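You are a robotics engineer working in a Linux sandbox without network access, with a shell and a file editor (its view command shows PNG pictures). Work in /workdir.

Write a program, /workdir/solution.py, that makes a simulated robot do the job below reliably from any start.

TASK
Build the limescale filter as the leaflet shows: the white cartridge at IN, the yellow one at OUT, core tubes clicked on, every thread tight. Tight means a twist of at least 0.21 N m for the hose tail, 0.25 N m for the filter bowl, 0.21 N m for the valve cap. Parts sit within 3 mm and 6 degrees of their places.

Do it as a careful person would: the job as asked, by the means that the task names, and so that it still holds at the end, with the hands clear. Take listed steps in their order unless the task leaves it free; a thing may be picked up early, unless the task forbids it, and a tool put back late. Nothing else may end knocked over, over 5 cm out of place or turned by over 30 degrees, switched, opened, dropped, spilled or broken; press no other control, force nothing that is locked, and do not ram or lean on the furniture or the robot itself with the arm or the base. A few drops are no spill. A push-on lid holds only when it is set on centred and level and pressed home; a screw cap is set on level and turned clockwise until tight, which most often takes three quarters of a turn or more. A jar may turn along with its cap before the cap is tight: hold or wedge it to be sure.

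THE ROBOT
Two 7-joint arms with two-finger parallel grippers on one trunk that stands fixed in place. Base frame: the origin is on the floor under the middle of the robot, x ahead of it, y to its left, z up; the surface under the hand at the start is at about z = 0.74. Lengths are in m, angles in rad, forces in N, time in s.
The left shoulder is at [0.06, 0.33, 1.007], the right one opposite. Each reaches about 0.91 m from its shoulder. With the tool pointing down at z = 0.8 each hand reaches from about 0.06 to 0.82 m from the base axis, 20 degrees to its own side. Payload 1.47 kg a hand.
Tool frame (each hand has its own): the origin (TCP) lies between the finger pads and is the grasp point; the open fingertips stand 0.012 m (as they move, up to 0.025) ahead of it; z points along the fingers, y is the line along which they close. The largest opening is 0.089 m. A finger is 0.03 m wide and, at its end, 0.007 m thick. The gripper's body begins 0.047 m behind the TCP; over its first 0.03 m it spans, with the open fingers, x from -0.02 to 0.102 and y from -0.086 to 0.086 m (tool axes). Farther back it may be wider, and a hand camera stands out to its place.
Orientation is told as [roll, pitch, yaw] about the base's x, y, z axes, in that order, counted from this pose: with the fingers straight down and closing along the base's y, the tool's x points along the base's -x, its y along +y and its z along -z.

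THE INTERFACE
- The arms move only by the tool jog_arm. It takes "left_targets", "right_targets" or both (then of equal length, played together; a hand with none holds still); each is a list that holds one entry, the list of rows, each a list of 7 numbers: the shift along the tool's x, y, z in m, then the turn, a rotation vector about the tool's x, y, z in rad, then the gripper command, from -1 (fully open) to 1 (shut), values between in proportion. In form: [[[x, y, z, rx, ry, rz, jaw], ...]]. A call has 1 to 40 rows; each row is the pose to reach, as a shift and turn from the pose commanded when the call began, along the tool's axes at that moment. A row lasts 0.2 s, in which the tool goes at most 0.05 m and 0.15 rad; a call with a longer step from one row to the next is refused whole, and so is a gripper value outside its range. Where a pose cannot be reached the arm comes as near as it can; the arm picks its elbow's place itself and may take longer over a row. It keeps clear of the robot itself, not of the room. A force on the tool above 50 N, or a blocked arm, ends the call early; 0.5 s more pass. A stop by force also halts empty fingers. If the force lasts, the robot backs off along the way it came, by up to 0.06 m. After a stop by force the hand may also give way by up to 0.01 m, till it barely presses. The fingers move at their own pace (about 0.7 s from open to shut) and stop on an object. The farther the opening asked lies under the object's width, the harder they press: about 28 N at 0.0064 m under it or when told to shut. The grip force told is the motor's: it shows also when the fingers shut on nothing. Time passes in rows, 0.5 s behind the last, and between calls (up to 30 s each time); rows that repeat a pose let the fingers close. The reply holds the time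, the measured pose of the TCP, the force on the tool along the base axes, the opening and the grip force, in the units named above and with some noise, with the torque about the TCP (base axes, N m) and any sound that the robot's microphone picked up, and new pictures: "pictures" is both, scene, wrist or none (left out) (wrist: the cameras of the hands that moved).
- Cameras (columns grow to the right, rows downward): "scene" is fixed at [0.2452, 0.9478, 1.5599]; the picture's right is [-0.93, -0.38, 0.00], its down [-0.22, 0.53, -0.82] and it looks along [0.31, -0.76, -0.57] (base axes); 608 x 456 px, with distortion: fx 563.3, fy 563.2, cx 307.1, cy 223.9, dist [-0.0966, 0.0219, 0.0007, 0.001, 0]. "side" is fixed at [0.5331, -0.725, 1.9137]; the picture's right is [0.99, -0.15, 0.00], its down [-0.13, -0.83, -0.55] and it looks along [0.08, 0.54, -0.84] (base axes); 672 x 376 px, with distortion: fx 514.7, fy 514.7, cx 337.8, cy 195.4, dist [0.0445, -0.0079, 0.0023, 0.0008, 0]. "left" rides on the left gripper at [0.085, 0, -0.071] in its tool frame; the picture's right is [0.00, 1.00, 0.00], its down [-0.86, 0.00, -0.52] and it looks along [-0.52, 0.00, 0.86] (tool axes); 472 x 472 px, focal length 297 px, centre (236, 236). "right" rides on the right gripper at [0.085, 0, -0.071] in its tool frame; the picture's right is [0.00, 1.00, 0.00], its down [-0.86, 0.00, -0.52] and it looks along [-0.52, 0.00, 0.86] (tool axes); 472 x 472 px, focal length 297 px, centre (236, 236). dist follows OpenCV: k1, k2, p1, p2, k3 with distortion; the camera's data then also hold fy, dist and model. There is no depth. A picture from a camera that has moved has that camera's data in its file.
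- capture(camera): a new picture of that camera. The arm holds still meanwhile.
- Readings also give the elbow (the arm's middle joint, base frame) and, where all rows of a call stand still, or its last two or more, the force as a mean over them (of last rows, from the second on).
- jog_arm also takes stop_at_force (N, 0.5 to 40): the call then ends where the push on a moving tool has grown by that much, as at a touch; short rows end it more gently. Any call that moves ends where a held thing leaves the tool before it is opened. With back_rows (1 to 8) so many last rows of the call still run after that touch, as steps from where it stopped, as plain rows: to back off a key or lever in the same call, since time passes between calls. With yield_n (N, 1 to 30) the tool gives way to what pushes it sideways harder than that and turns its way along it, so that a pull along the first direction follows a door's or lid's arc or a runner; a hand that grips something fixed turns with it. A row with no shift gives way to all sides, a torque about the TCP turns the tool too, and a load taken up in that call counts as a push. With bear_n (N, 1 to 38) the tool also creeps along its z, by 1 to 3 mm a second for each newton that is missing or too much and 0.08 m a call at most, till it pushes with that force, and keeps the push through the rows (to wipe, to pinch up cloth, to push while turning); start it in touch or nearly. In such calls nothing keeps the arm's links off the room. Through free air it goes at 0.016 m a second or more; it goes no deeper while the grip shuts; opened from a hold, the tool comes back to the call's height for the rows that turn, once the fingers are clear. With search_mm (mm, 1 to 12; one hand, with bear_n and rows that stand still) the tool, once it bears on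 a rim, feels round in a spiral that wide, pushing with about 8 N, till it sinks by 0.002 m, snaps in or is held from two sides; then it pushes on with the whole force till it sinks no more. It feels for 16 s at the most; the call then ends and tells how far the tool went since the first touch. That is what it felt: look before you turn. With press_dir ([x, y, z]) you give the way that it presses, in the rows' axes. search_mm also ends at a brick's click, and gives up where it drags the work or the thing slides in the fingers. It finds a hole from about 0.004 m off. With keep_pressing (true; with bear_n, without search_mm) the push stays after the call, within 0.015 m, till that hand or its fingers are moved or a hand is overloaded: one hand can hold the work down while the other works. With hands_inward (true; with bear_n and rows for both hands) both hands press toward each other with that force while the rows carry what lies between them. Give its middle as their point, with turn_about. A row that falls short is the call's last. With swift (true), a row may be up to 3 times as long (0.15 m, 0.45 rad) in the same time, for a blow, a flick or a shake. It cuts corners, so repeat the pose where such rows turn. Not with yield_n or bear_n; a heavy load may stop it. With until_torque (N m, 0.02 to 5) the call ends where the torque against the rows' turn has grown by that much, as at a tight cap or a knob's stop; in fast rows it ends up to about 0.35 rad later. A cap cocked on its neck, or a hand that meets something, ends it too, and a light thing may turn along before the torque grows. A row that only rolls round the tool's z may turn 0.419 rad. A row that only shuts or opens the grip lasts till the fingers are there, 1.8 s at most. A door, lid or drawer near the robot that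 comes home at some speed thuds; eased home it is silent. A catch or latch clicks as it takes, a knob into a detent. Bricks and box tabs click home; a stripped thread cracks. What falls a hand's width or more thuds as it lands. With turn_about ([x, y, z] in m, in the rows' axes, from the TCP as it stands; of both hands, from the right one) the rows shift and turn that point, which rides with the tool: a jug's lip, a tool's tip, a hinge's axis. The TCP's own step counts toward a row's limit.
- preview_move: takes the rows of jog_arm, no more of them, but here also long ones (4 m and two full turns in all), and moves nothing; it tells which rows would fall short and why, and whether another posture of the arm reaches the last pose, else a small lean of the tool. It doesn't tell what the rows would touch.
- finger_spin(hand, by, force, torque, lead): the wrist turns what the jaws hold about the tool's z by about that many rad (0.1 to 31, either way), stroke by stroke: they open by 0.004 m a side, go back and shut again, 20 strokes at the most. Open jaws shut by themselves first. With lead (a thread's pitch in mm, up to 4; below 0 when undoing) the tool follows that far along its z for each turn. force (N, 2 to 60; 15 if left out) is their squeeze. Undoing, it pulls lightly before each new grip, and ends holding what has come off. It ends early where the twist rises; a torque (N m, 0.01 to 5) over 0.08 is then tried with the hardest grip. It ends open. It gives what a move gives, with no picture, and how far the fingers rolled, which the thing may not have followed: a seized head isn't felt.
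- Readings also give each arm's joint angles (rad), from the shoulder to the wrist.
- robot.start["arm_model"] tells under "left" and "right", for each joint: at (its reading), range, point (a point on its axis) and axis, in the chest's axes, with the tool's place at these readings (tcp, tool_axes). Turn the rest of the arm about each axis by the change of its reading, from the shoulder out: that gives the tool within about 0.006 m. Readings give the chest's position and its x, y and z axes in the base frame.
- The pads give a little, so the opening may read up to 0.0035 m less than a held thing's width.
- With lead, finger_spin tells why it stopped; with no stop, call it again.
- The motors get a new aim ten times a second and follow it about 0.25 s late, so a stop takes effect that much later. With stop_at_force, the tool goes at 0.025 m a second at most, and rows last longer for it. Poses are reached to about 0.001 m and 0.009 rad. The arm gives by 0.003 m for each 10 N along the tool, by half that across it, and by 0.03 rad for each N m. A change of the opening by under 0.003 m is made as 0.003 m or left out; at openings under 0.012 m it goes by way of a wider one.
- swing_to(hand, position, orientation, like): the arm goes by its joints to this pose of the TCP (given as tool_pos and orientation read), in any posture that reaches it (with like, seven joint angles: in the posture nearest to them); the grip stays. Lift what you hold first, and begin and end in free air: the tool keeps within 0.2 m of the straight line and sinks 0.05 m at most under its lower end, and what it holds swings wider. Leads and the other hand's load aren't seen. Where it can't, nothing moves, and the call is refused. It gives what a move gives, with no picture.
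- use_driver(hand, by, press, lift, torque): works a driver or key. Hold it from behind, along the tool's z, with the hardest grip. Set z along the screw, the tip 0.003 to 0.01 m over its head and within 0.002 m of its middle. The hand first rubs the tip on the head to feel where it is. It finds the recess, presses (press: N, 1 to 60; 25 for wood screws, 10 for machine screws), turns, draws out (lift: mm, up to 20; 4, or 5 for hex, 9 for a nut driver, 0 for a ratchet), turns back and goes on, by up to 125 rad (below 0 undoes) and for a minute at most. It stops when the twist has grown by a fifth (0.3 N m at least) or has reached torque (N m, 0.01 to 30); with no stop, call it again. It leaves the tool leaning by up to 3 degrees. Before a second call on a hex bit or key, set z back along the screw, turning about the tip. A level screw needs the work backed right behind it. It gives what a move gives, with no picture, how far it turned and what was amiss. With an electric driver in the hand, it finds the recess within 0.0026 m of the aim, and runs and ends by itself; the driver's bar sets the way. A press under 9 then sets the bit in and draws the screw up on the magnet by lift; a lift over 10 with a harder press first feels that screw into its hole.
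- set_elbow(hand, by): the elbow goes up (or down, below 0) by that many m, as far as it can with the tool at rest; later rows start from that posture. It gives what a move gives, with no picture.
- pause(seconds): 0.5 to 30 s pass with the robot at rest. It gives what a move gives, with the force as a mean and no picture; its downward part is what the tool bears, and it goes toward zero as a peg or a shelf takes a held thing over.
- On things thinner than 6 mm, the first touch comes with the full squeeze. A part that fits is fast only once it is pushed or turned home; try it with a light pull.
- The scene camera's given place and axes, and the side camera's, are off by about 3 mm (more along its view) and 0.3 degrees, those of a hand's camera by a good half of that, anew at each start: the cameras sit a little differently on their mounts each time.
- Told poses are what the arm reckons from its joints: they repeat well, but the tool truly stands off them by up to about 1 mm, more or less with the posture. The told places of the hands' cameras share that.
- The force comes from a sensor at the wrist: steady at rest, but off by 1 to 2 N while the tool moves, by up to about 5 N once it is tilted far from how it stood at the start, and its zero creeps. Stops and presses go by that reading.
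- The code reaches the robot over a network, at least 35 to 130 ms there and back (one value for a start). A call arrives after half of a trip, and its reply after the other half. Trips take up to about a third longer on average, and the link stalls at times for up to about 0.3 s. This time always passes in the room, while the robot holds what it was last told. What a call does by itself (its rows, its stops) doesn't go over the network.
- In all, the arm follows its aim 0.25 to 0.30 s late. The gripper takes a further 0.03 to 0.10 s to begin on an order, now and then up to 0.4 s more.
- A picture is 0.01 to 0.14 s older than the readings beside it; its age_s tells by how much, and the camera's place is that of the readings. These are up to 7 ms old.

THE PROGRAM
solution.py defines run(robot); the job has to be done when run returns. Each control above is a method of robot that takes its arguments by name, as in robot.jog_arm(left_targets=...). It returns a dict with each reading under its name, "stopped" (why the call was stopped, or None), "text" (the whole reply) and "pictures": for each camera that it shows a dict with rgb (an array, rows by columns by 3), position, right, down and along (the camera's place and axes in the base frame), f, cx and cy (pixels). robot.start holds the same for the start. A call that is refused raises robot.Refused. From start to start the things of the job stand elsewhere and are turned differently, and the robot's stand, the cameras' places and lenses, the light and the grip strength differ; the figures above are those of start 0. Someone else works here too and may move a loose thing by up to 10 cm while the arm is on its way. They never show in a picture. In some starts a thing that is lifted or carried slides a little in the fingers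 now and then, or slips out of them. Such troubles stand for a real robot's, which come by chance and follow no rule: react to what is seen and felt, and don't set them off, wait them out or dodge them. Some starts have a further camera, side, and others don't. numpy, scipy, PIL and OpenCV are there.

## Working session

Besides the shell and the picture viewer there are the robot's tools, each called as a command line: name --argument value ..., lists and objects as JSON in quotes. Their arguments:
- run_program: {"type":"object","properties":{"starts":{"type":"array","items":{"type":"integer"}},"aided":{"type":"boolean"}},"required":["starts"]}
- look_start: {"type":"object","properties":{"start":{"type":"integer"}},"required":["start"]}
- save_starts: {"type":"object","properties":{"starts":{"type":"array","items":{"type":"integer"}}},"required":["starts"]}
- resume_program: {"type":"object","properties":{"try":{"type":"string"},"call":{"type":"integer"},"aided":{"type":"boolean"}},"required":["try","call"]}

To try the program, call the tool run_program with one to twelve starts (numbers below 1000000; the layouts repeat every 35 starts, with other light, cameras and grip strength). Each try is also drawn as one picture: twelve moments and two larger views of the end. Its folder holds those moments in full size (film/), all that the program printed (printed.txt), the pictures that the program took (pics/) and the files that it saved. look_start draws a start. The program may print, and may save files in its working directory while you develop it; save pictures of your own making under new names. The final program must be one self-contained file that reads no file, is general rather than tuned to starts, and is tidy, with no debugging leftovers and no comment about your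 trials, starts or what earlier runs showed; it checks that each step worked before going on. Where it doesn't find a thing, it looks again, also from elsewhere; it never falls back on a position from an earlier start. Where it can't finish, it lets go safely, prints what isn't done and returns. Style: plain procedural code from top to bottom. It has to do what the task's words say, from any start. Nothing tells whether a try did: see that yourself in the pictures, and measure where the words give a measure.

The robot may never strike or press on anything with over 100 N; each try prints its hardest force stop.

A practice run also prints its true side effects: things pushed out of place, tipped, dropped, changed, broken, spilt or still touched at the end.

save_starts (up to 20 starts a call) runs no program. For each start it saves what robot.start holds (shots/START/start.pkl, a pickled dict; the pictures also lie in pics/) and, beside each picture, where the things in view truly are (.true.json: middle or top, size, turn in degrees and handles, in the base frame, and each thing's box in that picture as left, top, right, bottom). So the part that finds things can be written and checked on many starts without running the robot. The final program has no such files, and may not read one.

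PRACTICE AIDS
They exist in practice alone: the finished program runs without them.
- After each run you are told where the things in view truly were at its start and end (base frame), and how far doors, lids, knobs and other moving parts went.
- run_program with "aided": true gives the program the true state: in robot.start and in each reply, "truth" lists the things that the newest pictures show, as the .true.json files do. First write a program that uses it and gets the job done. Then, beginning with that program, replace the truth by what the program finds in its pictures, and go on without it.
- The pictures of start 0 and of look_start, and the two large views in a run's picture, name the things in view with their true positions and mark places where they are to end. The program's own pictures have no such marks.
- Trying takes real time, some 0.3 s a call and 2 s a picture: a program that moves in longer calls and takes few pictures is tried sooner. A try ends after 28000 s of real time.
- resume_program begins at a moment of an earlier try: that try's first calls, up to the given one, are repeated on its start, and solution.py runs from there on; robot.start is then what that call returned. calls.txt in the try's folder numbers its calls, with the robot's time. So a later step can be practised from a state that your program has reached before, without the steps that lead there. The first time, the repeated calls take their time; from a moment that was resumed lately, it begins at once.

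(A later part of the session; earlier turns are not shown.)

```bash
cd /workdir && cat src/d_plan.py
```

```text
# ---------------------------------------------------------------- choosing grips and places


def grip_width(kind):
    return 0.0108 if kind == 'gasket' else 2 * FITTING[kind].grip[0]


def open_width(kind):
    return grip_width(kind) + (0.012 if kind == 'gasket' else 0.016)


def up_in_tool(slant):
    """A direction in the tool frame that slants from the fingers' line toward the camera."""
    return np.array([np.sin(slant), 0, -np.cos(slant)])


def ways_down(part):
    """How a part held like this (tool frame) can be set down, the best first.

    Each is a merit, the tool's slant, and how far the hand then stays above the part's lowest point.
    """
    slant = np.arctan2(part.axis[0], -part.axis[2])
    local, room = hand_points(round(open_width(part.kind), 3))
    options = [(3 - 4 * left, slant - np.sign(slant) * left)
               for left in np.arange(0, min(FITTING[part.kind].rights_itself, abs(slant)) + 1e-6, 0.07)]
    options.append((0, slant - np.copysign(np.pi / 2, slant)))
    return [(merit - 0.3 * abs(lean), lean,
             (local @ up_in_tool(lean) - room).min() - (rims(part) @ up_in_tool(lean)).min())
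            for merit, lean in options if -1.06 < -lean < 1.06]


def straight_hold(kind):
    """The part in the tool frame when it is held upright in the usual way; a gasket is held by its wall."""
    middle = tip_length(grip_width(kind)) + FITTING[kind].tips - LENGTH[kind] / 2
    return new_part(kind, [0, 0.0226 * (kind == 'gasket'), middle], -UP)


@cache
def holds(kind, straight):
    """Ways to hold a part, by its slant in the fingers: its axis, its middles (tool frame) and their merits."""
    tip, usual = tip_length(grip_width(kind)), straight_hold(kind).middle
    if kind == 'gasket':
        return [(-UP, np.array([usual, usual * [1, -1, 1]]), np.full(2, 3.0))]
    if straight:
        return [(-UP, usual[None], np.array([3.0]))]
    _, low, high = FITTING[kind].grip
    found = []
    for slant in np.radians(np.arange(-172.5, 180.1, 7.5)):
        axis, middles = up_in_tool(slant), box(np.arange(-0.04, 0.0401, 0.0015), [0], np.arange(-0.05, 0.04, 0.0015) + tip)
        spine = middles[:, None] + (np.linspace(low, high, 31)[:, None] - LENGTH[kind] / 2) * axis
        on_pad = (np.abs(spine[..., 0]) < 0.0135) & (spine[..., 2] < tip - 0.001) & (spine[..., 2] > tip - 0.033)
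        contact = on_pad.mean(axis=1) * (high - low)
        centred = new_part(kind, [0, 0, 0], axis)
        merits = np.full(len(middles), -np.inf)
        for merit, lean, room in ways_down(centred):
            merits = np.maximum(merits, np.where(room - middles @ up_in_tool(lean) > 0.0005, merit, -np.inf))
        depth = np.minimum(tip - spine[..., 2], 0.0145 - np.abs(spine[..., 0])).max(axis=1)
        merits += 1.5 * ramp(contact / min(high - low, 0.022), 0, 0.8) + ramp(depth, 0, 0.007) - 8 * np.linalg.norm(middles - [0, 0, tip - 0.012], axis=1)
        good = (contact > min(0.3 * (high - low), 0.012)) & (middles[:, 2] + rims(centred)[..., 2].min() > -0.03)
        good &= np.isfinite(merits)
        if good.any():
            order = np.flatnonzero(good)[np.argsort(-merits[good])]
            found.append((axis, middles[order], merits[order]))
    return found


def ease_of(hand, points, axes, gap, maps, rise):
    """How well the hand does at these points for room, reach and its wrist: 0 at best, minus infinity if not at all."""
    tight, roomy = maps
    reach = np.minimum(spare_reach(hand, points, axes), spare_reach(hand, points + rise * UP, axes))
    amount = np.abs(winding(hand, points, yaw_and_lean(axes)[0]) - np.pi)
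    possible = (clearance(tight, hand, points, axes, gap) > 0) & (reach > 0.003) & (amount < 2.55)
    crowding = sum(clearance(heights, hand, points, axes, gap) < 0 for heights in roomy)
    return np.where(possible, -0.4 * crowding - ramp(reach, 0.03, 0) - 0.6 * ramp(amount, 2.0, 2.6)
                    - ramp(reach, 0.3, 0.45) - 2 * ramp(wrist_bend(hand, points, axes), 0.6, 0.1), -np.inf)


def clearance_maps(but=None):
    """Height maps widened by the least margin, and by more comfortable ones."""
    heights = height_map(but)
    return cv2.dilate(heights, disc(0.002)), [cv2.dilate(heights, disc(margin)) for margin in (0.006, 0.012, 0.02)]


def approach(part, axes):
    """The offset from a grip to where the fingers are clear above the part, square to their closing line."""
    heading = unit(UP - axes[2, 1] * axes[:, 1])
    return heading * (np.ptp(rims(part) @ heading) * 0.65 + 0.025)


def grips(part, hands, straight):
    """Ways for these hands to take the part, the best first: merit, hand, pose, and the part in the tool frame."""
    maps, gap, found = clearance_maps(part), open_width(part.kind), []
    if part.kind == 'gasket':
        maps = maps[0] - 0.001, [heights - 0.001 for heights in maps[1]]
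    tips = hand_points(round(gap, 3))[0][:16]
    closings = spokes(32) @ across(part.axis)
    for (axis, middles, merits), closing in product(holds(part.kind, straight), closings[np.abs(closings[:, 2]) < 0.6]):
        axes = (np.column_stack([part.axis, closing, np.cross(part.axis, closing)])
                @ np.array([axis, [0, 1, 0], np.cross(axis, [0, 1, 0])]))
        lean = tilt_of(-axes[:, 2])
        if lean > 1.06:
            continue
        points = part.middle - middles @ axes.T
        ends = points[:, None] + tips @ axes.T
        free = np.flatnonzero((ends[..., 2] - maps[0][cells_of(ends)]).min(axis=1) > 0.0012)
        chosen = free[np.unique(np.geomspace(1, len(free), 10).astype(int)) - 1] if len(free) else free
        for hand in hands if len(chosen) else ():
            back = approach(part, axes)
            merit = merits[chosen] + ease_of(hand, points[chosen], axes, gap, maps, back[2] + 0.025)
            for share in 0.3, 0.6, 1:
                merit[clearance(maps[0], hand, points[chosen] + share * back, axes, gap) < 0] = -np.inf
            best = merit.argmax()
            sight = np.linspace(part.middle, points[chosen[best]] + back + axes @ CAMERA, 16)[2:]
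            hidden = (sight[:, 2] < maps[0][cells_of(sight)]).any()
            drawback = 0.5 * lean + 2 * abs(closing[2]) + 1.5 * hidden
            drawback += 2 * closing[0] ** 2 * (part.kind == 'gasket')  # along its sticks, the fingers rest on both
            if np.isfinite(merit[best]):
                found.append((merit[best] - drawback, hand, (points[chosen[best]], axes),
                              new_part(part.kind, middles[chosen[best]], axis)))
    return sorted(found, key=lambda grip: -grip[0])


def hands_for(kind, socket, head):
    """The hands that reach the socket with this part from straight above."""
    return [hand for hand in SIDE if reach_to(hand, kind, socket, head) > 0]


def reach_to(hand, kind, socket, head):
    fitting = FITTING[kind]
    return spare_reach(hand, spot_of(socket, head) + (max(fitting.gates[0], 0.82) + fitting.tips + 0.04) * UP)


def places(hand, users):
    """Where and how the held part can be set down on the bare table for one of the users, the best first."""
    held, maps = now.held[hand], clearance_maps()
    _, lean, _ = max(ways_down(held), key=lambda option: option[0] + 1000 * min(option[2], 0))
    up = up_in_tool(lean)
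    standing = up @ held.axis > 0.7
    room = ndimage.distance_transform_edt((now.bare > 0) & (maps[0] < TABLE + 0.001)) * CELL
    room = room[::8, ::8] - (RADIUS[held.kind] if standing else np.hypot(RADIUS[held.kind], LENGTH[held.kind] / 2))
    spots = CORNER + 8 * CELL * np.argwhere(room > 0.012)
    spots = np.column_stack([spots, np.full(len(spots), TABLE + held.middle @ up - (rims(held) @ up).min())])
    above = spots + 0.12 * UP
    merits = (2 * ramp(room[room > 0.012], 0.01, 0.055) - 2 * ramp(spots[:, 0], 0.40, 0.32)
              + ramp(now.inland[cells_of(spots)], 0.04, 0.14)
              + 0.5 * (np.minimum(*[spare_reach(user, above) for user in SIDE]) > 0.02)
              + 5 * (np.max([spare_reach(user, above) for user in users], axis=0) > 0.02)
              - np.linalg.norm(spots - pose(hand)[0], axis=1))
    found = []
    for yaw in np.arange(16) * np.pi / 8:
        axes = tool_axes(yaw) @ turn([0, lean, 0])
        points = spots - axes @ held.middle
        merit = merits + ease_of(hand, points + 0.003 * UP, axes, open_width(held.kind), maps, 0.06)
        if not standing:  # across the arm's line it is easiest to take up again
            merit -= 1.5 * np.abs(unit(spots - shoulder(hand)) @ axes @ held.axis)
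        found += [(merit[best], (points[best], axes)) for best in np.argsort(-merit)[:2] if np.isfinite(merit[best])]
    return [goal for _, goal in sorted(found, key=lambda place: -place[0])]


def descent(held, socket, axes):
    """The poses by which a hand, turned like this, brings the part that it holds down on the socket.

    A gasket's free side is dipped behind the neck first and drawn against it; then the held side swings down.
    """
    _, _, radius, _, rim = SOCKET[socket]
    if held.kind != 'gasket':
        point, fitting = seated(held.kind, socket).middle - axes @ held.middle, FITTING[held.kind]
        return [(point + (fitting.gates[0] + 0.012 - fitting.seat) * UP, axes), (point, axes)]
    level = turn(np.cross(axes @ held.axis, UP)) @ axes
    free = unit(level @ (held.middle * [1, 1, 0]) * [1, 1, 0])
    edge, poses = foot_of(held) + BORES['gasket'][0] * free @ level, []
    for tilt, out, depth in (0.22, 0.007, -0.008), (0.22, 0.007, 0.004), (0.22, -0.0025, 0.004), (0.11, -0.0025, 0.004):
        axes = turn(tilt * np.cross(UP, free)) @ level
        poses.append((spot_of(socket, now.head) + (radius + out) * free + (rim - depth) * UP - axes @ edge, axes))
    return poses


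def hover(hand, held, socket):
    """Takes the hand over the socket, turned so that it can go down there; returns how it is turned."""
    maps, gap, found = clearance_maps(), grip_width(held.kind) + 0.01, []
    for yaw in np.arange(32) * np.pi / 16:
        first, *_, last = descent(held, socket, tool_axes(yaw))
        merit = min(ease_of(hand, first[0], first[1], gap, maps, 0.007),
                    ease_of(hand, last[0] + (0.006 if held.kind == 'gasket' else 0.001) * UP, last[1], gap, maps, 0))
        roll = abs(winding(hand, first[0], yaw) - np.pi - reading(hand, 'joint angles')[6])
        found += [(merit - 0.05 * roll, yaw)] * bool(np.isfinite(merit))
    for _, yaw in sorted(found, reverse=True)[:8]:
        poses = descent(held, socket, tool_axes(yaw))
        if reachable(hand, poses):
            travel(hand, poses[0])
            return tool_axes(yaw)
    raise Trouble(f'the {hand} hand has no way to the {socket}')
```

```bash
cd /workdir && cat src/e_look.py
```

```text
# ---------------------------------------------------------------- knowing where things are


def sweep(offset):
    """Pictures of the whole table, taken by both hands at once."""
    views = []
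    for x, y in (0.45, 0.125), (0.45, 0.365), (0.68, 0.365), (0.66, 0.125):
        for hand in SIDE:
            limber_up(hand)
        follow({hand: way(hand, pose(hand), wound(hand, [x - offset, 0.05 + SIDE[hand] * y, 1.0], 0.3 + 12 * offset))
                for hand in SIDE})
        views += [look(hand) for hand in SIDE]
    return views


def views_around(hand, place, height):
    """Pictures of the place from three sides."""
    offset = place[:2] - shoulder(hand)[:2]
    spot = np.append(shoulder(hand)[:2] + offset * min(1, 0.675 / np.linalg.norm(offset)), height)
    views = []
    for amount in (0.4, 1.9, 3.4)[::1 if reading(hand, 'joint angles')[6] < -1 else -1]:
        if reachable(hand, [wound(hand, spot, amount)]):
            travel(hand, wound(hand, spot, amount))
            views.append(look(hand))
    return views


def nearest_hand(place):
    return min(SIDE, key=lambda hand: np.linalg.norm(place[:2] - shoulder(hand)[:2]))


def find_head(offset):
    """Finds the head and fits each hand's camera on it; returns the pictures taken."""
    now.opening = dict.fromkeys(SIDE, WIDEST)
    views = sweep(offset)
    head = search_head(views)
    if head is None:
        raise Trouble('the head is not in view')
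    for hand in SIDE:
        views += views_around(hand, head, 0.93 if not now.fitted else 0.96)
        hide(views, solids_of(seated(*step, head) for step in now.fitted if step[0] != 'gasket'))
        head, share = fit_mount(head, [view for view in views if view.hand == hand])
        log('mount', hand, head.round(4), round(share, 2), (now.mount_error[hand] * 1000).round(1), 'sag', mm(now.sag))  #D
        if share < 0.4:
            raise Trouble('the head is not where it seemed to be')
    now.head, now.head_known = head, True
    return views


def missing_kinds():
    """The parts that are neither fitted, nor held, nor known to stand anywhere."""
    kinds = [kind for kind, socket in STEPS if (kind, socket) not in now.fitted]
    for part in now.loose + [held for held in now.held.values() if held]:
        kinds.remove(part.kind)
    return kinds


def confirm(part, fallen):
    """Corrects the part's pose from close pictures; tells whether they show it."""
    views = views_around(nearest_hand(part.middle), part.middle, 0.95)
    hide(views, surroundings(part))
    guesses = [resting_pose(part.kind, part.middle, views, 16)]
    if fallen:
        hide(views, look_alikes(part.kind) + surroundings(part)[len(head_solids(now.head)):])
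        guesses.append(fallen_pose(part.kind, part.middle, views))
    seen, merit = max(((seen, merit - doubt(seen)) for seen, merit in guesses), key=lambda guess: guess[1])
    log('   confirm', describe(part), '->', describe(seen), round(merit, 2), len(views))  #D
    if merit > 0.7:
        part.middle, part.axis = seen.middle, seen.axis
    return merit > 0.7


def add_parts(views, least, fallen):
    """Adds the missing parts that the pictures show; a doubtful one is first looked at from close by."""
    refuted = []
    for _ in range(4):
        known = now.loose + now.phantoms + refuted + [seated(*step) for step in now.fitted]
        found = search_parts(missing_kinds(), views, known, least, fallen)
        now.loose += found
        log('found', ' '.join(describe(part) for part in found), 'missing', missing_kinds())  #D
        doubted = [part for part in found if not part.sure and not confirm(part, fallen)]
        now.loose = [part for part in now.loose if not any(part is other for other in doubted)]
        refuted += doubted
        if not doubted:
            return


def drop_moved(views):
    """Forgets the parts that the pictures no longer show in their places."""
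    for part in now.loose:
        hide(views, look_alikes(part.kind) + surroundings(part)[len(head_solids(now.head)):])
        near = views_of(part, views, 3)
        seen, merit = sharpen(part, near)
        if len(near) > 1 and (merit < 0.6 or np.linalg.norm(seen.middle - part.middle) > 0.004):
            log('   moved', describe(part), describe(seen), round(merit, 2), len(near))  #D
            now.loose = [other for other in now.loose if other is not part]


def survey():
    """Finds the head, the parts and the free table."""
    now.loose, now.first_views, now.sweeps = [], [], now.sweeps + 1
    views = find_head(0.03 * ((now.sweeps - 1) % 3))
    map_ground(views[:8], [])
    add_parts(views, least=0.55, fallen=False)
    map_ground(views[:8], surroundings())
    hide(views, surroundings())
    now.first_views = [] if missing_kinds() else views


def find_missing():
    """Looks for lost parts: around the place where one was last seen, then all over the table."""
    views, place, now.lost_at = [], now.lost_at, None
    if missing_kinds() and place is not None:
        views = views_around(nearest_hand(place), place, 0.97)
        drop_moved(views)
        add_parts(views, least=0.75, fallen=True)
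    if missing_kinds():
        now.sweeps += 1
        views += sweep(0.03 * (now.sweeps % 3))
        drop_moved(views)
        add_parts(views, least=0.55, fallen=True)
    if missing_kinds():
        now.first_views = []


def lose(part):
    """Marks the part as one that has to be looked for."""
    now.loose = [other for other in now.loose if other is not part]
    now.lost_at = part.middle


def forget(part, why):
    lose(part)
    raise Trouble(f'the {part.kind} {why}')


def check_neighbours(view, place, but=None):
    """Makes sure that the parts near the place still are where they were."""
    for part in now.loose:
        if part is not but and np.linalg.norm((part.middle - place)[:2]) < 0.13:
            hide([view], surroundings(part))
            value, share = likeness(scan([part], [view], 6)[0], [view])
            log('   near', part.kind, round(value, 2), round(share, 2)) if value < 0.35 and share > 0.5 else None  #D
            if share > 0.7 and value < 0.12:
                forget(part, 'has been moved')
    hide([view], [])


def see_again(part, view):
    """Corrects the part's pose from a close picture; tells whether it has hardly changed."""
    distance = np.linalg.norm(part.middle - view.eye)
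    hide([view], [solid for solid in surroundings(part)[2:] if np.linalg.norm(solid.mean(axis=0) - view.eye) < distance])
    if likeness(part, [view])[1] < 0.2:
        log('   hidden', describe(part))  #D
        return True
    starts = [new_part(part.kind, part.middle + [x, y, 0], part.axis) for x, y in 0.004 * spokes(6)]
    seen, merit = max((sharpen(start, [view]) for start in [part, scan([part], [view], 10)[0], *starts]),
                      key=lambda guess: guess[1])
    log('   again', describe(part), '->', describe(seen), round(merit, 2)); overlay(view, [part, seen])  #D
    if merit < 0.45:
        forget(part, 'is not where it was')
    same = np.linalg.norm(seen.middle - part.middle) < 0.005 and seen.axis @ part.axis > 0.985
    part.middle, part.axis = seen.middle, seen.axis
    return same


def see_head(view, socket):
    """Corrects the head's place from a close picture, most exactly at this socket."""
    parts = now.loose + [seated(*step) for step in now.fitted if step[0] != 'gasket']
    hide([view], solids_of(parts) + (solids_of([held_part(view.hand)]) if now.held[view.hand] else []))
    head, share = fit_head(now.head, [view], 0.002, (5, 4, 3, 2, 1.5))
    if share < 0.45:
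        head, share = max((head, share), fit_head(now.head, [view], 0.006, (16, 12, 8, 6, 4, 3, 2, 1.5)),
                          key=lambda guess: guess[1])
    before = now.head  #D
    if share < 0.25:
        now.head_known = False
        log('   head share', share); overlay(view, [], head)  #D
        raise Trouble('the head is not where it was')
    now.head = fit_head(head, [view], 0.001, (2, 1.5), socket)[0]
    log('   head', round(share, 2), mm(spot_of(socket, head) - spot_of(socket, before)), mm(spot_of(socket, now.head) - spot_of(socket, head)), 'yaw %.4f' % now.head[2])  #D
    overlay(view, [held_part(view.hand)] if now.held[view.hand] else [], now.head)  #D


def held_part(hand):
    """The part in the hand, in the base frame."""
    (point, axes), held = pose(hand), now.held[hand]
    return new_part(held.kind, point + axes @ held.middle, axes @ held.axis)


def hold_as(hand, part):
    point, axes = pose(hand)
    now.held[hand] = new_part(part.kind, (part.middle - point) @ axes, part.axis @ axes)


def see_held(view):
    """Corrects the held part's place beside the fingers."""
    view.free[:-22] = 1
    before = now.held[view.hand]  #D
    seen, share = fit_part(held_part(view.hand), [view], [0.0015, 0.001, 0.0001], [0.002] * 3, frame=view.tool[1])
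    hold_as(view.hand, seen)
    log('   held', mm(now.held[view.hand].middle), mm(now.held[view.hand].middle - before.middle), now.held[view.hand].axis.round(3), round(share, 2)); overlay(view, [seen])  #D


def see_slide(view):
    """Follows the held part if it has slid or turned in the fingers."""
    view.free[:-22] = 1
    part, axes = held_part(view.hand), pose(view.hand)[1]
    guesses = [fit_part(new_part(part.kind, part.middle - slide * UP, part.axis), [view], [0.0002, 0.0005, 0.002],
                        [0.003, 0.03, 0.003], frame=axes) for slide in np.arange(0, 0.013, 0.003)]
    merits = [share + likeness(seen, [view])[0] - 0.1 * (index > 0) for index, (seen, share) in enumerate(guesses)]
    seen = guesses[int(np.argmax(merits))][0]
    log('   slide', mm((seen.middle - part.middle) @ axes), (seen.axis @ axes).round(3), np.round(merits, 2))  #D
    if np.linalg.norm(seen.middle - part.middle) > 0.002 or seen.axis @ part.axis < np.cos(0.05):
        hold_as(view.hand, seen)


def shows_seated(view, kind, socket):
    """Whether the picture shows the part in its seat."""
    hide([view], head_solids(now.head)[2:] if kind == 'gasket' else [])
    part = seated(kind, socket)
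    seen, share = fit_part(part, [view], [0.0005, 0.0005, 0.002], [0.005] * 3)
    log('   seated', kind, mm(seen.middle - part.middle), round(share, 2), np.round(likeness(seen, [view]), 2)); overlay(view, [seen])  #D
    return share + likeness(seen, [view])[0] > (1.27 if kind == 'gasket' else 0.4)
```

```bash
cd /workdir && cat src/f_job.py
```

```text
# ---------------------------------------------------------------- taking and putting down


def upright(part):
    return tilt_of(part.axis) < 0.06


def best_grip(part, hands, straight):
    """The best grip that the arm can reach, or None."""
    options = grips(part, hands, straight)
    if part.kind in EITHER_WAY_UP and tilt_of(part.axis) > 0.7:
        part.axis = -part.axis
        options = sorted(options + grips(part, hands, straight), key=lambda grip: -grip[0])
    for merit, hand, (point, axes), held in options[:8]:
        if reachable(hand, [(point + approach(part, axes), axes), (point, axes)]):
            part.axis = axes @ held.axis
            log('grip', describe(part), hand, 'merit %.2f' % merit, mm(point), np.round(np.hstack(yaw_and_lean(axes)), 2), mm(held.middle), held.axis.round(2))  #D
            return hand, (point, axes), held
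    return None


def feel_floor(hand, part):
    """Brings the fingertips down on what a flat part lies on, which also tells its exact height."""
    before = pose(hand)[0]  #D
    tips = tip_length(now.opening[hand])
    if feel(hand, (foot_of(part)[2] - 0.002 + tips - pose(hand)[0][2]) * UP, 4):
        log('   floor', mm(pose(hand)[0] - before), mm(pose(hand)[0][2] - tips - foot_of(part)[2]), reading(hand, 'contact_force'))  #D
        part.middle[2] = pose(hand)[0][2] - tips + LENGTH[part.kind] / 2
    else:
        log('   no floor', mm(pose(hand)[0][2] - tips - foot_of(part)[2]), reading(hand, 'contact_force'))  #D
        shift(hand, (foot_of(part)[2] + tips - pose(hand)[0][2]) * UP)


def take(part, hands, straight):
    """Takes the part with one of these hands; returns that hand, or None if none has a way."""
    for _ in range(3):
        grip = best_grip(part, hands, straight)
        if grip is None:
            return None
        hand, (point, axes), held = grip
        now.opening[hand] = open_width(part.kind)
        travel(hand, (point + approach(part, axes), axes))
        view = look(hand)
        check_neighbours(view, part.middle, part)
        if see_again(part, view):
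            break
    else:
        forget(part, 'does not keep its place')
    change = np.cross(axes @ held.axis, part.axis)
    axes = axes if straight else turn(change * (1 if abs(part.axis[2]) > 0.7 else UP)) @ axes
    point, back = part.middle - axes @ held.middle, approach(part, axes)
    follow({hand: between(pose(hand), (point + back, axes))})
    if feel(hand, point - pose(hand)[0], 5) and np.linalg.norm(point - pose(hand)[0]) > 0.002:
        shift(hand, back)
        forget(part, 'was met too early')
    nudge(hand, lambda: point - pose(hand)[0], 0.0007)
    if part.kind == 'gasket' and upright(part):
        feel_floor(hand, part)
    gap = set_opening(hand, 0)
    log('   closed', gap, mm((pose(hand)[0] - point) @ axes))  #D
    if abs(gap + 0.001 - grip_width(part.kind)) > 0.004:
        set_opening(hand, open_width(part.kind))
        shift(hand, back)
        now.phantoms += [part] * (gap < 0.003)
        forget(part, 'was not between the fingers')
    now.loose = [other for other in now.loose if other is not part]
    hold_as(hand, part)
    now.held[hand].middle[1] = held.middle[1]
    if part.kind == 'gasket':
        see_held(look(hand))
    shift(hand, back)
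    return hand


def ease_off(hand):
    """Takes the push off after pressing."""
    stay(hand, 7, bear_n=1)


def release(hand, opening):
    now.held[hand] = None
    set_opening(hand, opening)


def put_down(hand, users):
    """Sets the held part on the bare table, upright if it can, in reach of one of the users."""
    goal = next(((point, axes) for point, axes in places(hand, users)[:8]
                 if reachable(hand, [(point + 0.02 * UP, axes), (point, axes)])), None)
    if goal is None:
        raise Trouble(f'there is no room for the {now.held[hand].kind}')
    log('put', mm(goal[0]), np.round(np.hstack(yaw_and_lean(goal[1])), 2))  #D
    travel(hand, (goal[0] + 0.02 * UP, goal[1]))
    feel(hand, -0.035 * UP, 3)
    part, as_planned = held_part(hand), abs(pose(hand)[0][2] - goal[0][2]) < 0.007
    log('   touched', bool(now.reply['stopped']), mm(pose(hand)[0] - goal[0]))  #D
    release(hand, open_width(part.kind))
    part = resting(part.kind, foot_of(part), UP) if part.axis[2] > 0.7 else part
    now.loose.append(part)
    shift(hand, approach(part, goal[1]))
    if not as_planned:
        forget(part, 'was not held as it seemed')
    see_again(part, look(hand))


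def move_to_table(part, users):
    """Stands the part up on the bare table; a neighbour that is in the way goes there first."""
    neighbours = sorted(now.loose, key=lambda other: np.linalg.norm(other.middle - part.middle))
    for candidate in neighbours[:4]:
        hand = upright(candidate) and take(candidate, list(SIDE), True) or take(candidate, list(SIDE), False)
        if hand:
            return put_down(hand, users if candidate is part else list(SIDE))
    forget(part, 'cannot be reached')


def fetch(kind, socket):
    """Gets a part of this kind straight into a hand that reaches the socket; returns that hand."""
    users = hands_for(kind, socket, now.head)
    if not users:
        raise Trouble(f'the {socket} is out of reach')
    side = np.sign(spot_of(socket, now.head)[1] - now.head[1])
    for _ in range(6):
        part = max((part for part in now.loose if part.kind == kind), key=lambda part: side * part.middle[1], default=None)
        if part is None:
            raise Trouble(f'no {kind} was found')
        hand = upright(part) and take(part, users, True)
        if hand:
            return hand
        move_to_table(part, users)
    raise Trouble(f'the {kind} could not be stood up')


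# ---------------------------------------------------------------- getting ready


def stand_bowls_up():
    """A lying bowl rolls at the least touch of the mat."""
    for _ in range(6):
        lying = [part for part in now.loose if part.kind == 'bowl' and not upright(part)]
        if not lying:
            return
        move_to_table(lying[0], list(SIDE))


def least_reach(head):
    return min(max(reach_to(hand, kind, socket, head) for hand in SIDE)
               for kind, socket in STEPS if (kind, socket) not in now.done)


def in_the_way(offset):
    """The parts that the head would meet if it were shifted by this offset."""
    swept = np.zeros(GRID, np.uint8)
    fill_grid(swept, np.vstack([head_solids(now.head)[0], head_solids(now.head + offset)[0]]), 1)
    swept = cv2.dilate(swept, disc(0.006))
    return [part for part in now.loose if swept[cells_of(rims(part))].any()]


def head_grips():
    """Ways to take the head by a socket, the best first; the one in the middle pulls it straightest."""
    maps, found = clearance_maps(), []
    bare = [name for name in SOCKET if all(socket != name or kind in ('valve', 'strainer') for kind, socket in now.fitted)]
    for hand, socket, amount, lean in product(SIDE, bare, np.arange(1, 12) * np.pi / 6, (0, 0.08, 0.16, 0.24)):
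        spot = spot_of(socket, now.head) + (BLOCK + 0.003 + 0.0145 * lean) * UP
        axes = wound(hand, spot, amount)[1]
        axes = axes @ turn([0, lean * np.sign(axes[:, 0] @ (spot - shoulder(hand))), 0])
        point = spot - axes[:, 2] * tip_length(2 * SOCKET[socket][2])
        merit = ease_of(hand, point, axes, 2 * SOCKET[socket][2] + 0.014, maps, 0.05)
        if np.isfinite(merit):
            found.append((merit - 3 * lean - 50 * abs(SOCKET[socket][0]), hand, socket, (point, axes)))
    return [grip[1:] for grip in sorted(found, key=lambda grip: -grip[0])]


def pull_head(offset):
    """Slides the head over the mat by one of its sockets."""
    grip = next(((hand, socket, (point, axes)) for hand, socket, (point, axes) in head_grips()[:12]
                 if reachable(hand, [(point + 0.04 * UP, axes), (point, axes)])), None)
    if grip is None:
        raise Trouble('the head is out of reach')
    hand, socket, (point, axes) = grip
    width, point = 2 * SOCKET[socket][2], point - spot_of(socket, now.head)
    now.opening[hand] = width + 0.014
    travel(hand, (spot_of(socket, now.head) + point + 0.04 * UP, axes))
    view = look(hand)
    check_neighbours(view, now.head)
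    see_head(view, socket)
    shift(hand, spot_of(socket, now.head) + point + 0.025 * UP - pose(hand)[0])
    if not feel(hand, -0.025 * UP, 5) and abs(set_opening(hand, 0) + 0.001 - width) < 0.004:
        start = pose(hand)[0]
        feel(hand, offset, 12)
        log('pulled', hand, socket, np.round(np.hstack(yaw_and_lean(axes)), 2), mm(offset), mm(pose(hand)[0] - start), now.reply['stopped'], reading(hand, 'contact_force'))  #D
        now.head = now.head + (pose(hand)[0] - start) * [1, 1, 0]
    set_opening(hand, width + 0.014)
    shift(hand, 0.05 * UP)
    see_head(look(hand), socket)


def bring_head_near():
    """Pulls the head a few centimetres nearer if a socket is beyond the straight reach of both hands."""
    origin = now.head * [1, 1, 0] - now.pulled
    for _ in range(5):
        log('   reach', mm(least_reach(now.head)), mm(now.pulled)) if least_reach(now.head) < 0.01 else None  #D
        if least_reach(now.head) > (0.002 if now.pulled.any() or now.fitted else 0.008):
            return
        goals = [origin + offset for offset in box(np.arange(-0.045, 0, 0.003), np.arange(-0.03, 0.031, 0.003), [0])
                 if np.linalg.norm(offset) < 0.046]
        offsets = sorted((goal - now.head * [1, 1, 0] for goal in goals),
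                         key=lambda offset: 0.05 * np.linalg.norm(offset) - min(least_reach(now.head + offset), 0.012))
        offset = min(offsets[:12], key=lambda offset: len(in_the_way(offset)))
        if in_the_way(offset):
            move_to_table(in_the_way(offset)[0], list(SIDE))
        else:
            pull_head(offset)
            now.pulled = now.head * [1, 1, 0] - origin


# ---------------------------------------------------------------- fitting a part


def foot_height(hand):
    return foot_of(held_part(hand))[2]


def off_by(hand, socket, height):
    """From the held part's foot to this height over the socket."""
    return spot_of(socket, now.head) + height * UP - foot_of(held_part(hand))


def is_in(hand, gate, stop):
    """Whether the held part is nearer to its stop than to the rim before it."""
    return foot_height(hand) < stop + min(0.55 * (gate - stop), 0.003)


def lower(hand, socket, gate, stop):
    """Lines the held part up just over a rim and lowers it; tells whether it went in."""
    nudge(hand, lambda: off_by(hand, socket, gate + 0.0035), 0.0003)
    before = off_by(hand, socket, gate)  #D
    feel(hand, off_by(hand, socket, stop - 0.003), 4)
    log('   lower', 'gate', gate, mm(before), mm(off_by(hand, socket, stop)), bool(now.reply['stopped']), reading(hand, 'contact_force'), reading(hand, 'torque'))  #D
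    return is_in(hand, gate, stop)


def enter(hand, socket, gate, stop):
    """Gets the held part past a rim: by sight, and by feel if it meets the rim."""
    for attempt in range(3):
        if attempt:
            shift(hand, (gate + 0.006 - foot_height(hand)) * UP)
            see_head(look(hand), socket)
        if lower(hand, socket, gate, stop):
            return
        stay(hand, 2, bear_n=8, search_mm=3)
        log('   search', extra(now.reply)[:70], mm(off_by(hand, socket, stop)), reading(hand, 'contact_force'))  #D
        ease_off(hand)
        feel(hand, min(stop - 0.003 - foot_height(hand), -0.001) * UP, 4)
        if is_in(hand, gate, stop):
            now.head = now.head - off_by(hand, socket, stop) * [0.7, 0.7, 0]  # the search drags the head along
            return
    raise Trouble(f'the {now.held[hand].kind} does not go on at the {socket}')


def hook_on(hand, poses):
    """Hangs the held gasket round its neck."""
    follow({hand: between(pose(hand), poses[0])})
    nudge(hand, lambda: poses[0][0] - pose(hand)[0], 0.001)
    follow({hand: [step for start, goal in zip(poses, poses[1:]) for step in between(start, goal, 0.003, 0.04)]})
    log('   hooked', mm((poses[-1][0] - pose(hand)[0]) @ pose(hand)[1]), (reading(hand, 'contact_force') @ pose(hand)[1]).round(1))  #D


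def set_on(hand, kind, socket):
    """Carries the held part over the socket, lowers it until it rests there and lets go."""
    fitting, axes = FITTING[kind], hover(hand, now.held[hand], socket)
    view = look(hand)
    see_slide(view)
    if tilt_of(-now.held[hand].axis) > (0.06 if kind != 'gasket' else 0.3):
        raise Trouble(f'the {kind} has turned in the fingers')
    see_head(view, socket)
    if kind == 'gasket':
        hook_on(hand, descent(now.held[hand], socket, axes))
    else:
        for gate, stop in zip(fitting.gates, [gate + 0.0065 for gate in fitting.gates[1:]] + [fitting.stop]):
            if gate != fitting.gates[0]:
                see_head(look(hand), socket)
            enter(hand, socket, gate, stop)
        if kind == 'tube':
            click_on(hand)
    release(hand, grip_width(kind) + 0.01)
    now.fitted.append((kind, socket))


def click_on(hand):
    """Presses the tube onto its pin, and tries it with a light pull if no click was heard."""
    for force in 20, 26:
        stay(hand, 8, bear_n=force)
        clicked = 'snap' in now.reply['text'] or 'click' in now.reply['text']
        log('   press', force, extra(now.reply), mm(foot_height(hand) - BLOCK))  #D
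        ease_off(hand)
        log('   eased', reading(hand, 'contact_force'))  #D
        if clicked or feel(hand, 0.008 * UP, 4):
            return
        feel(hand, -0.012 * UP, 4)
    raise Trouble('the tube does not click on')


def settle_gasket(hand, socket):
    """Makes sure that the gasket lies flat round its neck.

    If it does not, it is pressed with a finger on either side, and rubbed about if it lies on the rim.
    """
    opening = 2 * SOCKET[socket][2] + 0.0034
    tips, low = tip_length(opening), 0
    yaw, _ = yaw_and_lean(pose(hand)[1])
    for roll in np.array([0, 0, 1.4, 0.7]) * -SIDE[hand] * np.sign(reading(hand, 'joint angles')[6]):
        shift(hand, (0.822 + tips - pose(hand)[0][2]) * UP)
        now.opening[hand] = opening
        follow({hand: between(pose(hand), (spot_of(socket, now.head) + (0.818 + tips) * UP, tool_axes(yaw + roll)))})
        view = look(hand)
        see_head(view, socket)
        if low == 3 or shows_seated(view, 'gasket', socket):
            return
        nudge(hand, lambda: spot_of(socket, now.head) + (0.818 + tips) * UP - pose(hand)[0], 0.0006)
        feel(hand, -0.037 * UP, 4)
        log('   gasket tips', mm(pose(hand)[0][2] - tips), reading(hand, 'finger_gap'), now.reply['stopped'] is not None)  #D
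        low += pose(hand)[0][2] - tips < BLOCK + LENGTH['gasket'] + 0.0012
        if pose(hand)[0][2] - tips > BLOCK + 0.012:
            stay(hand, 2, bear_n=4, search_mm=3)
            log('   rubbed', mm(pose(hand)[0] - tips * UP - spot_of(socket, now.head)), reading(hand, 'contact_force'), extra(now.reply))  #D
    raise Trouble(f'the gasket does not go down the {socket}')


def idle_twist(hand):
    """What the torque about the upright reads with nothing to turn."""
    command('pause', seconds=1)
    return reading(hand, 'torque')[2]


def centre_on(hand, kind, socket, foot, roll=0):
    """Puts the open hand, rolled by that much, upright around a screwed part whose foot is at this height."""
    point = spot_of(socket, now.head) + (foot + FITTING[kind].tips + tip_length(grip_width(kind))) * UP
    yaw = yaw_and_lean(pose(hand)[1])[0]
    follow({hand: between(pose(hand), (point, tool_axes(yaw + roll)), 0.01)})
    nudge(hand, lambda: point - pose(hand)[0], 0.0005)


def tighten(hand, kind):
    """Turns on in small steps, pressing so that the head stays put; tells whether the thread is tight.

    The fingers may slip round the corners of a nut, so that the twist comes and goes.
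    """
    zero, felt, most = idle_twist(hand), 0.0, 0.0
    set_opening(hand, 0)
    stay(hand, 4, bear_n=10)
    trace = []  #D
    for _ in range(30):
        jog({hand: [[0, 0, 0, 0, 0, 0.04, 1]]})
        before, felt = felt, reading(hand, 'torque')[2] - zero
        most = max(most, (before + felt) / 2)
        trace.append('%.2f' % felt)  #D
        if most > 1.4 * THREAD[kind][1]:
            break
    log('   tighten', 'zero %.3f' % zero, *trace, reading(hand, 'contact_force'), 'z', mm(pose(hand)[0][2]))  #D
    ease_off(hand)
    log('   eased', reading(hand, 'contact_force'))  #D
    set_opening(hand, grip_width(kind) + 0.01)
    return most > 1.2 * THREAD[kind][1]


def spin(hand, kind, way):
    """Spins the part down its thread (way 1) or up it (-1) until that ends; returns how far the fingers rolled."""
    rolled = 0.0
    while rolled < 28:
        answer = command('finger_spin', hand=hand, by=way * (30 - rolled), force=15 if way > 0 else 30,
                         torque=0.12 if way > 0 else 0.6, lead=way * THREAD[kind][0])
        log('   spin', extra(answer), 'z', mm(pose(hand)[0][2]), reading(hand, 'finger_gap'), reading(hand, 'joint angles')[6])  #D
        rolled += max(abs(answer['fingers rolled']), 0 if answer['stopped'] else 2)
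        if answer['stopped']:
            break
    now.opening[hand] = grip_width(kind) + 0.01
    return rolled


def screw_on(hand, kind, socket):
    """Runs the thread down and tightens it; a part that jams early or never grips is taken off again."""
    fitting, rolled = FITTING[kind], 0.0
    centre_on(hand, kind, socket, fitting.stop)
    for _ in range(2):
        rolled += spin(hand, kind, 1)
        if not 12 < rolled < 28:
            break
        room = np.pi + SIDE[hand] * reading(hand, 'joint angles')[6]
        centre_on(hand, kind, socket, fitting.seat, max(1.8 - room, 0))
        if tighten(hand, kind):
            return
    centre_on(hand, kind, socket, fitting.stop)
    spin(hand, kind, -1)
    set_opening(hand, 0)
    if feel(hand, 0.012 * UP, 5):
        release(hand, grip_width(kind) + 0.01)
    else:
        now.held[hand] = straight_hold(kind)
        now.fitted.remove((kind, socket))
    raise Trouble(f'the {kind} at the {socket} does not come tight')


def fit(kind, socket):
    """One step of the leaflet, or what is left of it."""
    bring_head_near()
    if (kind, socket) in now.fitted:
        hand = max(SIDE, key=lambda hand: reach_to(hand, kind, socket, now.head))
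        now.opening[hand] = open_width(kind)
        hover(hand, straight_hold(kind), socket)
        see_head(look(hand), socket)
    else:
        hand = fetch(kind, socket)
        set_on(hand, kind, socket)
    if kind == 'gasket':
        return settle_gasket(hand, socket)
    if kind in THREAD:
        screw_on(hand, kind, socket)
    top = max(FITTING[kind].seat + LENGTH[kind], SOCKET[socket][4])
    shift(hand, (top + 0.04 - pose(hand)[0][2]) * UP)
    view = look(hand)
    see_head(view, socket)
    shows_seated(view, kind, socket)


# ---------------------------------------------------------------- the job


def clear_hands(thorough):
    """Lifts both hands clear, and sets down what one of them still holds."""
    for hand in SIDE:
        if now.held[hand] and abs(reading(hand, 'finger_gap') - grip_width(now.held[hand].kind)) > 0.005:
            now.lost_at, now.held[hand] = pose(hand)[0], None
        lift(hand, min(0.9, pose(hand)[0][2] + 0.08))
    for hand in SIDE:
        if thorough:
            straighten(hand)
    for hand in SIDE:
        if now.held[hand]:
            put_down(hand, list(SIDE))
            lose(now.loose[-1])


def persist(action, *arguments):
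    """Does the action; after a trouble it clears up, looks again and starts the action anew."""
    for attempt in range(8):
        try:
            if attempt:
                clear_hands(thorough=attempt > 1)
            if attempt and action is not survey:
                find_missing() if now.head_known else survey()
            log('=====', action.__name__, *arguments); dump()  #D
            return action(*arguments)
        except Trouble as trouble:
            print(f'Trouble: {trouble}.')
            log('TROUBLE', trouble); count_trouble()  #D
    raise Trouble('the same step went wrong again and again')


def let_go():
    """Leaves both hands empty and at their sides; a part for which there is no place is lowered where it is."""
    for attempt in range(4):
        try:
            for hand in SIDE:
                if attempt > 1 and now.held[hand]:
                    feel(hand, (TABLE - pose(hand)[0][2]) * UP, 3)
                    release(hand, open_width(now.held[hand].kind))
            clear_hands(thorough=attempt > 0)
            for hand in SIDE:
                park(hand)
            return
        except Trouble as trouble:
            print(f'Trouble: {trouble}.')


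def run(robot):
    vars(now).update(
        robot=robot, reply=robot.start, opening=dict.fromkeys(SIDE, WIDEST), held=dict.fromkeys(SIDE),
        mount_error={hand: np.zeros(6) for hand in SIDE}, balance={hand: np.ones(3, np.float32) for hand in SIDE},
        floor=np.full(GRID, TABLE), clutter=np.full(GRID, 0.14), head=np.zeros(3), head_known=False,
        pulled=np.zeros(3), loose=[], fitted=[], done=[], phantoms=[], first_views=[], lost_at=None, sweeps=0)
    begin_dev()  #D
    try:
        if not now.head_known:
            persist(survey)
        if missing_kinds():
            persist(find_missing)
        persist(stand_bowls_up)
        for step in STEPS:
            if step in now.done: continue  #D
            persist(fit, *step)
            now.done.append(step)
    except Trouble as trouble:
        print(f'Stopped: {trouble}.')
    let_go()
    undone = [f'{kind} at the {socket}' for kind, socket in STEPS if (kind, socket) not in now.done]
    print(f'Not done: {", ".join(undone)}.' if undone else 'The filter is built.')
```

```bash
cd /workdir && cat dev/devtools.py && cat dev/build.sh dev/options.json dev/lg.sh dev/drops.py; ls runs | tail -3
```

```text
# ================================================================ dev only
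import os, pickle, json, time, traceback
from PIL import Image
DEV = SimpleNamespace(calls=0, troubles=0, n=0, truth=[], t0=time.time())
def mm(v): return np.round(np.asarray(v, float) * 1000, 1)
def log(*a):
    with open('log.txt', 'a') as f: print(f'[{DEV.calls} {now.reply["clock"]:.0f}s r{time.time() - DEV.t0:.0f}]', *a, file=f)
def extra(r):
    return ' | '.join(l for l in r['text'].split('\n') if not l.startswith(('clock', 'left_', 'right_', 'chest', 'truth', 'left joints allow', 'right joints allow')))[:260]
def describe(p):
    t = np.degrees(tilt_of(p.axis))
    return f"{p.kind[:3]}({p.middle[0]*1000:.1f},{p.middle[1]*1000:.1f},{p.middle[2]*1000:.1f}" + (f" t{t:.0f} y{np.degrees(np.arctan2(p.axis[1], p.axis[0])):.0f}" if t > 2 else '') + (f" m{p.merit:.2f}" if hasattr(p, 'merit') else '') + ')'
def overlay(view, parts, head=None):
    os.makedirs('ov', exist_ok=True); z = 2
    im = cv2.resize((255 * (np.clip(view.image, 0, 255) / 255) ** 0.8).astype(np.uint8), None, fx=z, fy=z, interpolation=cv2.INTER_CUBIC)
    sets = [part_outline(p, view) for p in parts] + ([head_outline(head, view)] if head is not None else [])
    for (q, _, w), col in zip(sets[::-1], [(255, 0, 255), (0, 255, 255), (255, 255, 0)]):
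        for a in q[(w > 0) & is_free(view, q)]: cv2.circle(im, tuple(((a + 0.25) * z * 16).round().astype(int)), 14, col, -1, cv2.LINE_AA, 4)
    DEV.n += 1; Image.fromarray(im[::-1, ::-1]).save(f'ov/{DEV.calls:04d}_{DEV.n % 10}.jpg', quality=88)
def state():
    s = {k: v for k, v in vars(now).items() if k not in ('robot', 'candidates', 'ends', 'first_views')}
    s['reply'] = {k: v for k, v in now.reply.items() if k != 'pictures'}
    return s
def dump():
    os.makedirs('st', exist_ok=True); import gzip
    pickle.dump(state(), gzip.open(f'st/{DEV.calls:04d}.pkl', 'wb', 1))
class Stop(BaseException): pass
def count_trouble():
    DEV.troubles += 1
    if DEV.troubles >= OPT.get('troubles', 99): raise Stop()
class Counted:
    def __init__(s, robot): s.r = robot; s.Refused = robot.Refused; s.start = robot.start
    def __getattr__(s, name):
        def call(**kw):
            if name == 'capture':
                os.makedirs('lk', exist_ok=True)
                pickle.dump({k: v for k, v in state().items() if k not in ('floor', 'clutter', 'bare', 'area', 'inland')}, open(f'lk/{DEV.calls + 1:04d}.pkl', 'wb'))
            DEV.calls += 1
            try: r = getattr(s.r, name)(**kw)
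            except s.Refused as e:
                DEV.calls -= 1; log('REFUSED', name, e); raise
            tr = r.get('truth') or []
            DEV.truth += [t for t in (tr.get('things', []) if isinstance(tr, dict) else tr) if isinstance(t, dict)]
            if name == 'preview_move':
                if 'fall short' in r['text']: log('   preview', r['text'][:200])
            elif 'heard' in r.get('text', '') or (r.get('stopped') and 'as much as was asked' not in r['stopped'] and name == 'jog_arm'): log('   NOTE', extra(r))
            if r.get('clock', 0) > OPT.get('until', 1e9) or time.time() - DEV.t0 > OPT.get('real', 1e9): raise Stop()
            return r
        return call
OPT = json.load(open('/workdir/dev/options.json'))
def opt(name, default=None):
    return OPT.get('by', {}).get(os.getcwd().split('start')[-1], {}).get(name, OPT.get(name, default))
def begin_dev():
    now.robot = Counted(now.robot); start = os.getcwd().split('start')[-1]
    if now.reply['clock'] > 0:
        import gzip
        s = pickle.load(gzip.open(opt('state'))); DEV.calls = int(opt('state').split('/')[-1][:4]); s.pop('reply'); vars(now).update(s)
    if 'steps' in OPT: DEV.last = OPT['steps']
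_run, _fit, _screw = run, fit, screw_on
def screw_on(hand, kind, socket):
    if kind not in opt('nothreads', []): _screw(hand, kind, socket)
def fit(kind, socket):
    if len(now.done) >= opt('steps', 99): raise Stop()
    if kind not in opt('only', [kind]): return
    return _fit(kind, socket)
_stand, _set_on = stand_bowls_up, set_on
NAMES = {'strainer': 'mesh strainer', 'gasket': 'bowl gasket', 'white cartridge': 'string cartridge', 'yellow cartridge': 'crystal cartridge', 'ring': 'centring ring', 'valve': 'bypass valve', 'tail': 'hose tail', 'tube': 'core tube', 'bowl': 'filter bowl', 'cap': 'valve cap'}
def drop_test():
    start = int(os.getcwd().split('start')[-1]); rng = np.random.default_rng(start); kinds = list(SHAPE); done = 0
    for i in range(10):
        if done >= opt('drops'): break
        kind = opt('kinds', kinds)[(start * 3 + i) % len(opt('kinds', kinds))]
        parts = [p for p in now.loose if p.kind == kind and not hasattr(p, 'skip') and (upright(p) or kind in ('tail', 'cap'))]
        if not parts: continue
        part = parts[rng.integers(len(parts))]; sockets = [s for k, s in STEPS if k == kind]; socket = sockets[rng.integers(len(sockets))]
        users = hands_for(kind, socket, now.head) or [nearest_hand(spot_of(socket, now.head))]
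        try:
            hand = upright(part) and take(part, users, True) or take(part, users, False)
            if not hand: continue
            held = now.held[hand]; spot = spot_of(socket, now.head); axes = pose(hand)[1]
            axes = wound(hand, spot, winding(hand, pose(hand)[0], yaw_and_lean(axes)[0]))[1]
            goal = descent(straight_hold(kind), socket, axes)[0]; path = way(hand, pose(hand), goal)
            far = np.array([np.linalg.norm((p - goal[0])[:2]) for p, _ in path]); limit = rng.uniform(0.005, 0.10) if rng.random() < opt('near', 0.7) else rng.uniform(0.05, far[0])
            cut = int(np.argmax(far < limit)); path = path[:min(cut + 2, len(path))]
            if len(path) > 22: follow({hand: path[:-10]}); path = path[-10:]
            rows = rows_for(hand, path)
            rows.append(list(rows[-1]))
            for row in rows[-1 - int(rng.random() < 0.3):]: row[6] = max(-1.0, 1 - 2 * (grip_width(kind) + 0.012) / WIDEST)
            now.held[hand] = None; now.opening[hand] = grip_width(kind) + 0.012; jog({hand: rows}); stay(hand, 3); done += 1
            now.lost_at = pose(hand)[0]; log('DROP', kind, 'from', mm(pose(hand)[0]), 'socket', socket, 'off', round(limit * 1000)); clear_hands(False); DEV.truth = []; dump()
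            others = [p for p in now.loose]; find_missing()
            seen = [t for t in DEV.truth if t['name'] == NAMES[kind]]
            seen = [t for t in seen if not any(np.linalg.norm(np.array(t['centre']) - p.middle) < 0.012 for p in others if p.kind == kind)]
            got = [p for p in now.loose if p.kind == kind and not any(p is q for q in others)]
            t = seen[-1] if seen else None
            if t: c = np.array(t['centre']); local = (c - [*now.head[:2], 0]) @ turn(now.head[2] * UP)
            log('RESULT', kind, 'true', (mm(c), 'on head', mm(local), {k: v for k, v in t.items() if 'tilt' in k or 'turn' in k or 'yaw' in k or 'lean' in k}) if t else None, 'got', [describe(p) for p in got], 'err', mm(np.linalg.norm(got[0].middle - c)) if got and t else None)
            if not got:
                p = new_part(kind, c if t else [0.21, 0, 0.75]); p.skip = True; now.loose.append(p)
            elif opt('regrip') and np.abs(((got[0].middle - [*now.head[:2], 0]) @ turn(now.head[2] * UP))[:2] / [0.17, 0.085]).max() < 1:
                move_to_table(got[0], list(SIDE)); log('REGRIPPED', kind)
        except Trouble as trouble:
            log('TROUBLE', trouble)
            try: clear_hands(False); find_missing()
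            except Trouble as trouble: log('TROUBLE', trouble)
    raise Stop()
def stand_bowls_up():
    if opt('drops'): drop_test()
    if 'bowl' in opt('only', ['bowl']): _stand()
def set_on(hand, kind, socket):
    if kind == 'gasket' and opt('miss'):
        a = np.random.uniform(0, 6.3); d = opt('miss') * np.array([np.cos(a), np.sin(a), 0]); log('MISS', mm(d)); now.held[hand].middle += d
    _set_on(hand, kind, socket)
def run(robot):
    try: _run(robot)
    except Stop: log('STOPPED by dev limit')
    except Exception: log(traceback.format_exc()); raise
    log('END real %.0f' % (time.time() - DEV.t0))
# dev/build.sh [final]
cd /workdir
if [ "$1" = final ]; then cat src/*.py | grep -v '#D$' > solution.py; else cat src/*.py dev/devtools.py > solution.py; fi
python3 -c "import ast;ast.parse(open('/workdir/solution.py').read())" && wc -l solution.py
python3 -m pyflakes solution.py 2>/dev/null
{"troubles":12,"real":1000,"drops":4}
# dev/lg.sh NNN pattern [width]
for d in /workdir/runs/$1_*; do echo "#### $d"; grep -E "$2" $d/log.txt | cut -c1-${3:-200}; done
from off import *
import re,glob
def drops(pattern):
    out=[]
    for d in sorted(glob.glob('/workdir/runs/'+pattern)):
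        run=d.split('/')[-1]; a=None
        for l in open(d+'/log.txt'):
            if ' DROP ' in l: a=int(l[1:].split()[0]); kind=re.search(r'DROP (.*) from',l)[1]
            if ' RESULT ' in l:
                m=re.search(r'true \(array\(\[(.*?)\]\)',l); t=re.search(r"'tilt': (\d+)",l); e=re.search(r'err (\S+)',l)[1]
                out.append(SimpleNamespace(run=run,a=a,b=int(l[1:].split()[0]),kind=kind,true=np.array([float(x) for x in m[1].split(',')])/1000 if m else None,tilt=int(t[1]) if t else None,ok=('got []' not in l) and (e=='None' or float(e)<6),line=l))
    return out
def views_of_drop(c):
    ns=[n for n in caps(c.run) if c.a<n<=c.b]; V=[at(c.run,n) for n in ns]; at(c.run,ns[0]); return V
if __name__=='__main__':
    ims=[]
    for c in drops(sys.argv[1]):
        if c.ok: continue
        V=views_of_drop(c)[:3]; print(c.run,c.a,c.kind,mm(c.true) if c.true is not None else None,c.tilt)
        p=new_part(c.kind,c.true if c.true is not None else now.lost_at*[1,1,0]+[0,0,.77]); 
        for v in V:
            uv=project(v,p.middle); z=210/(0.16*v.focal/((p.middle-v.eye)@v.axes[:,2])); M=np.array([[-z,0,105+z*uv[0]],[0,-z,105+z*uv[1]]])
            ims.append(cv2.warpAffine((255*(v.rgb/255.)**0.75).astype(np.uint8),M,(210,210),flags=cv2.INTER_CUBIC))
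    sheet(ims,6)
def first_views(run):
    st=sorted(glob.glob(f'/workdir/runs/{run}/st/*.pkl'))[1]; n1=int(st[-8:-4]); V=[at(run,n) for n in caps(run)[:14]]
    vars(now).update(pickle.load(gzip.open(st)))
    for v in V: aim(v,now.mount_error[v.hand])
    hide(V,surroundings()); return V
025_start176
025_start180
025_start207
```

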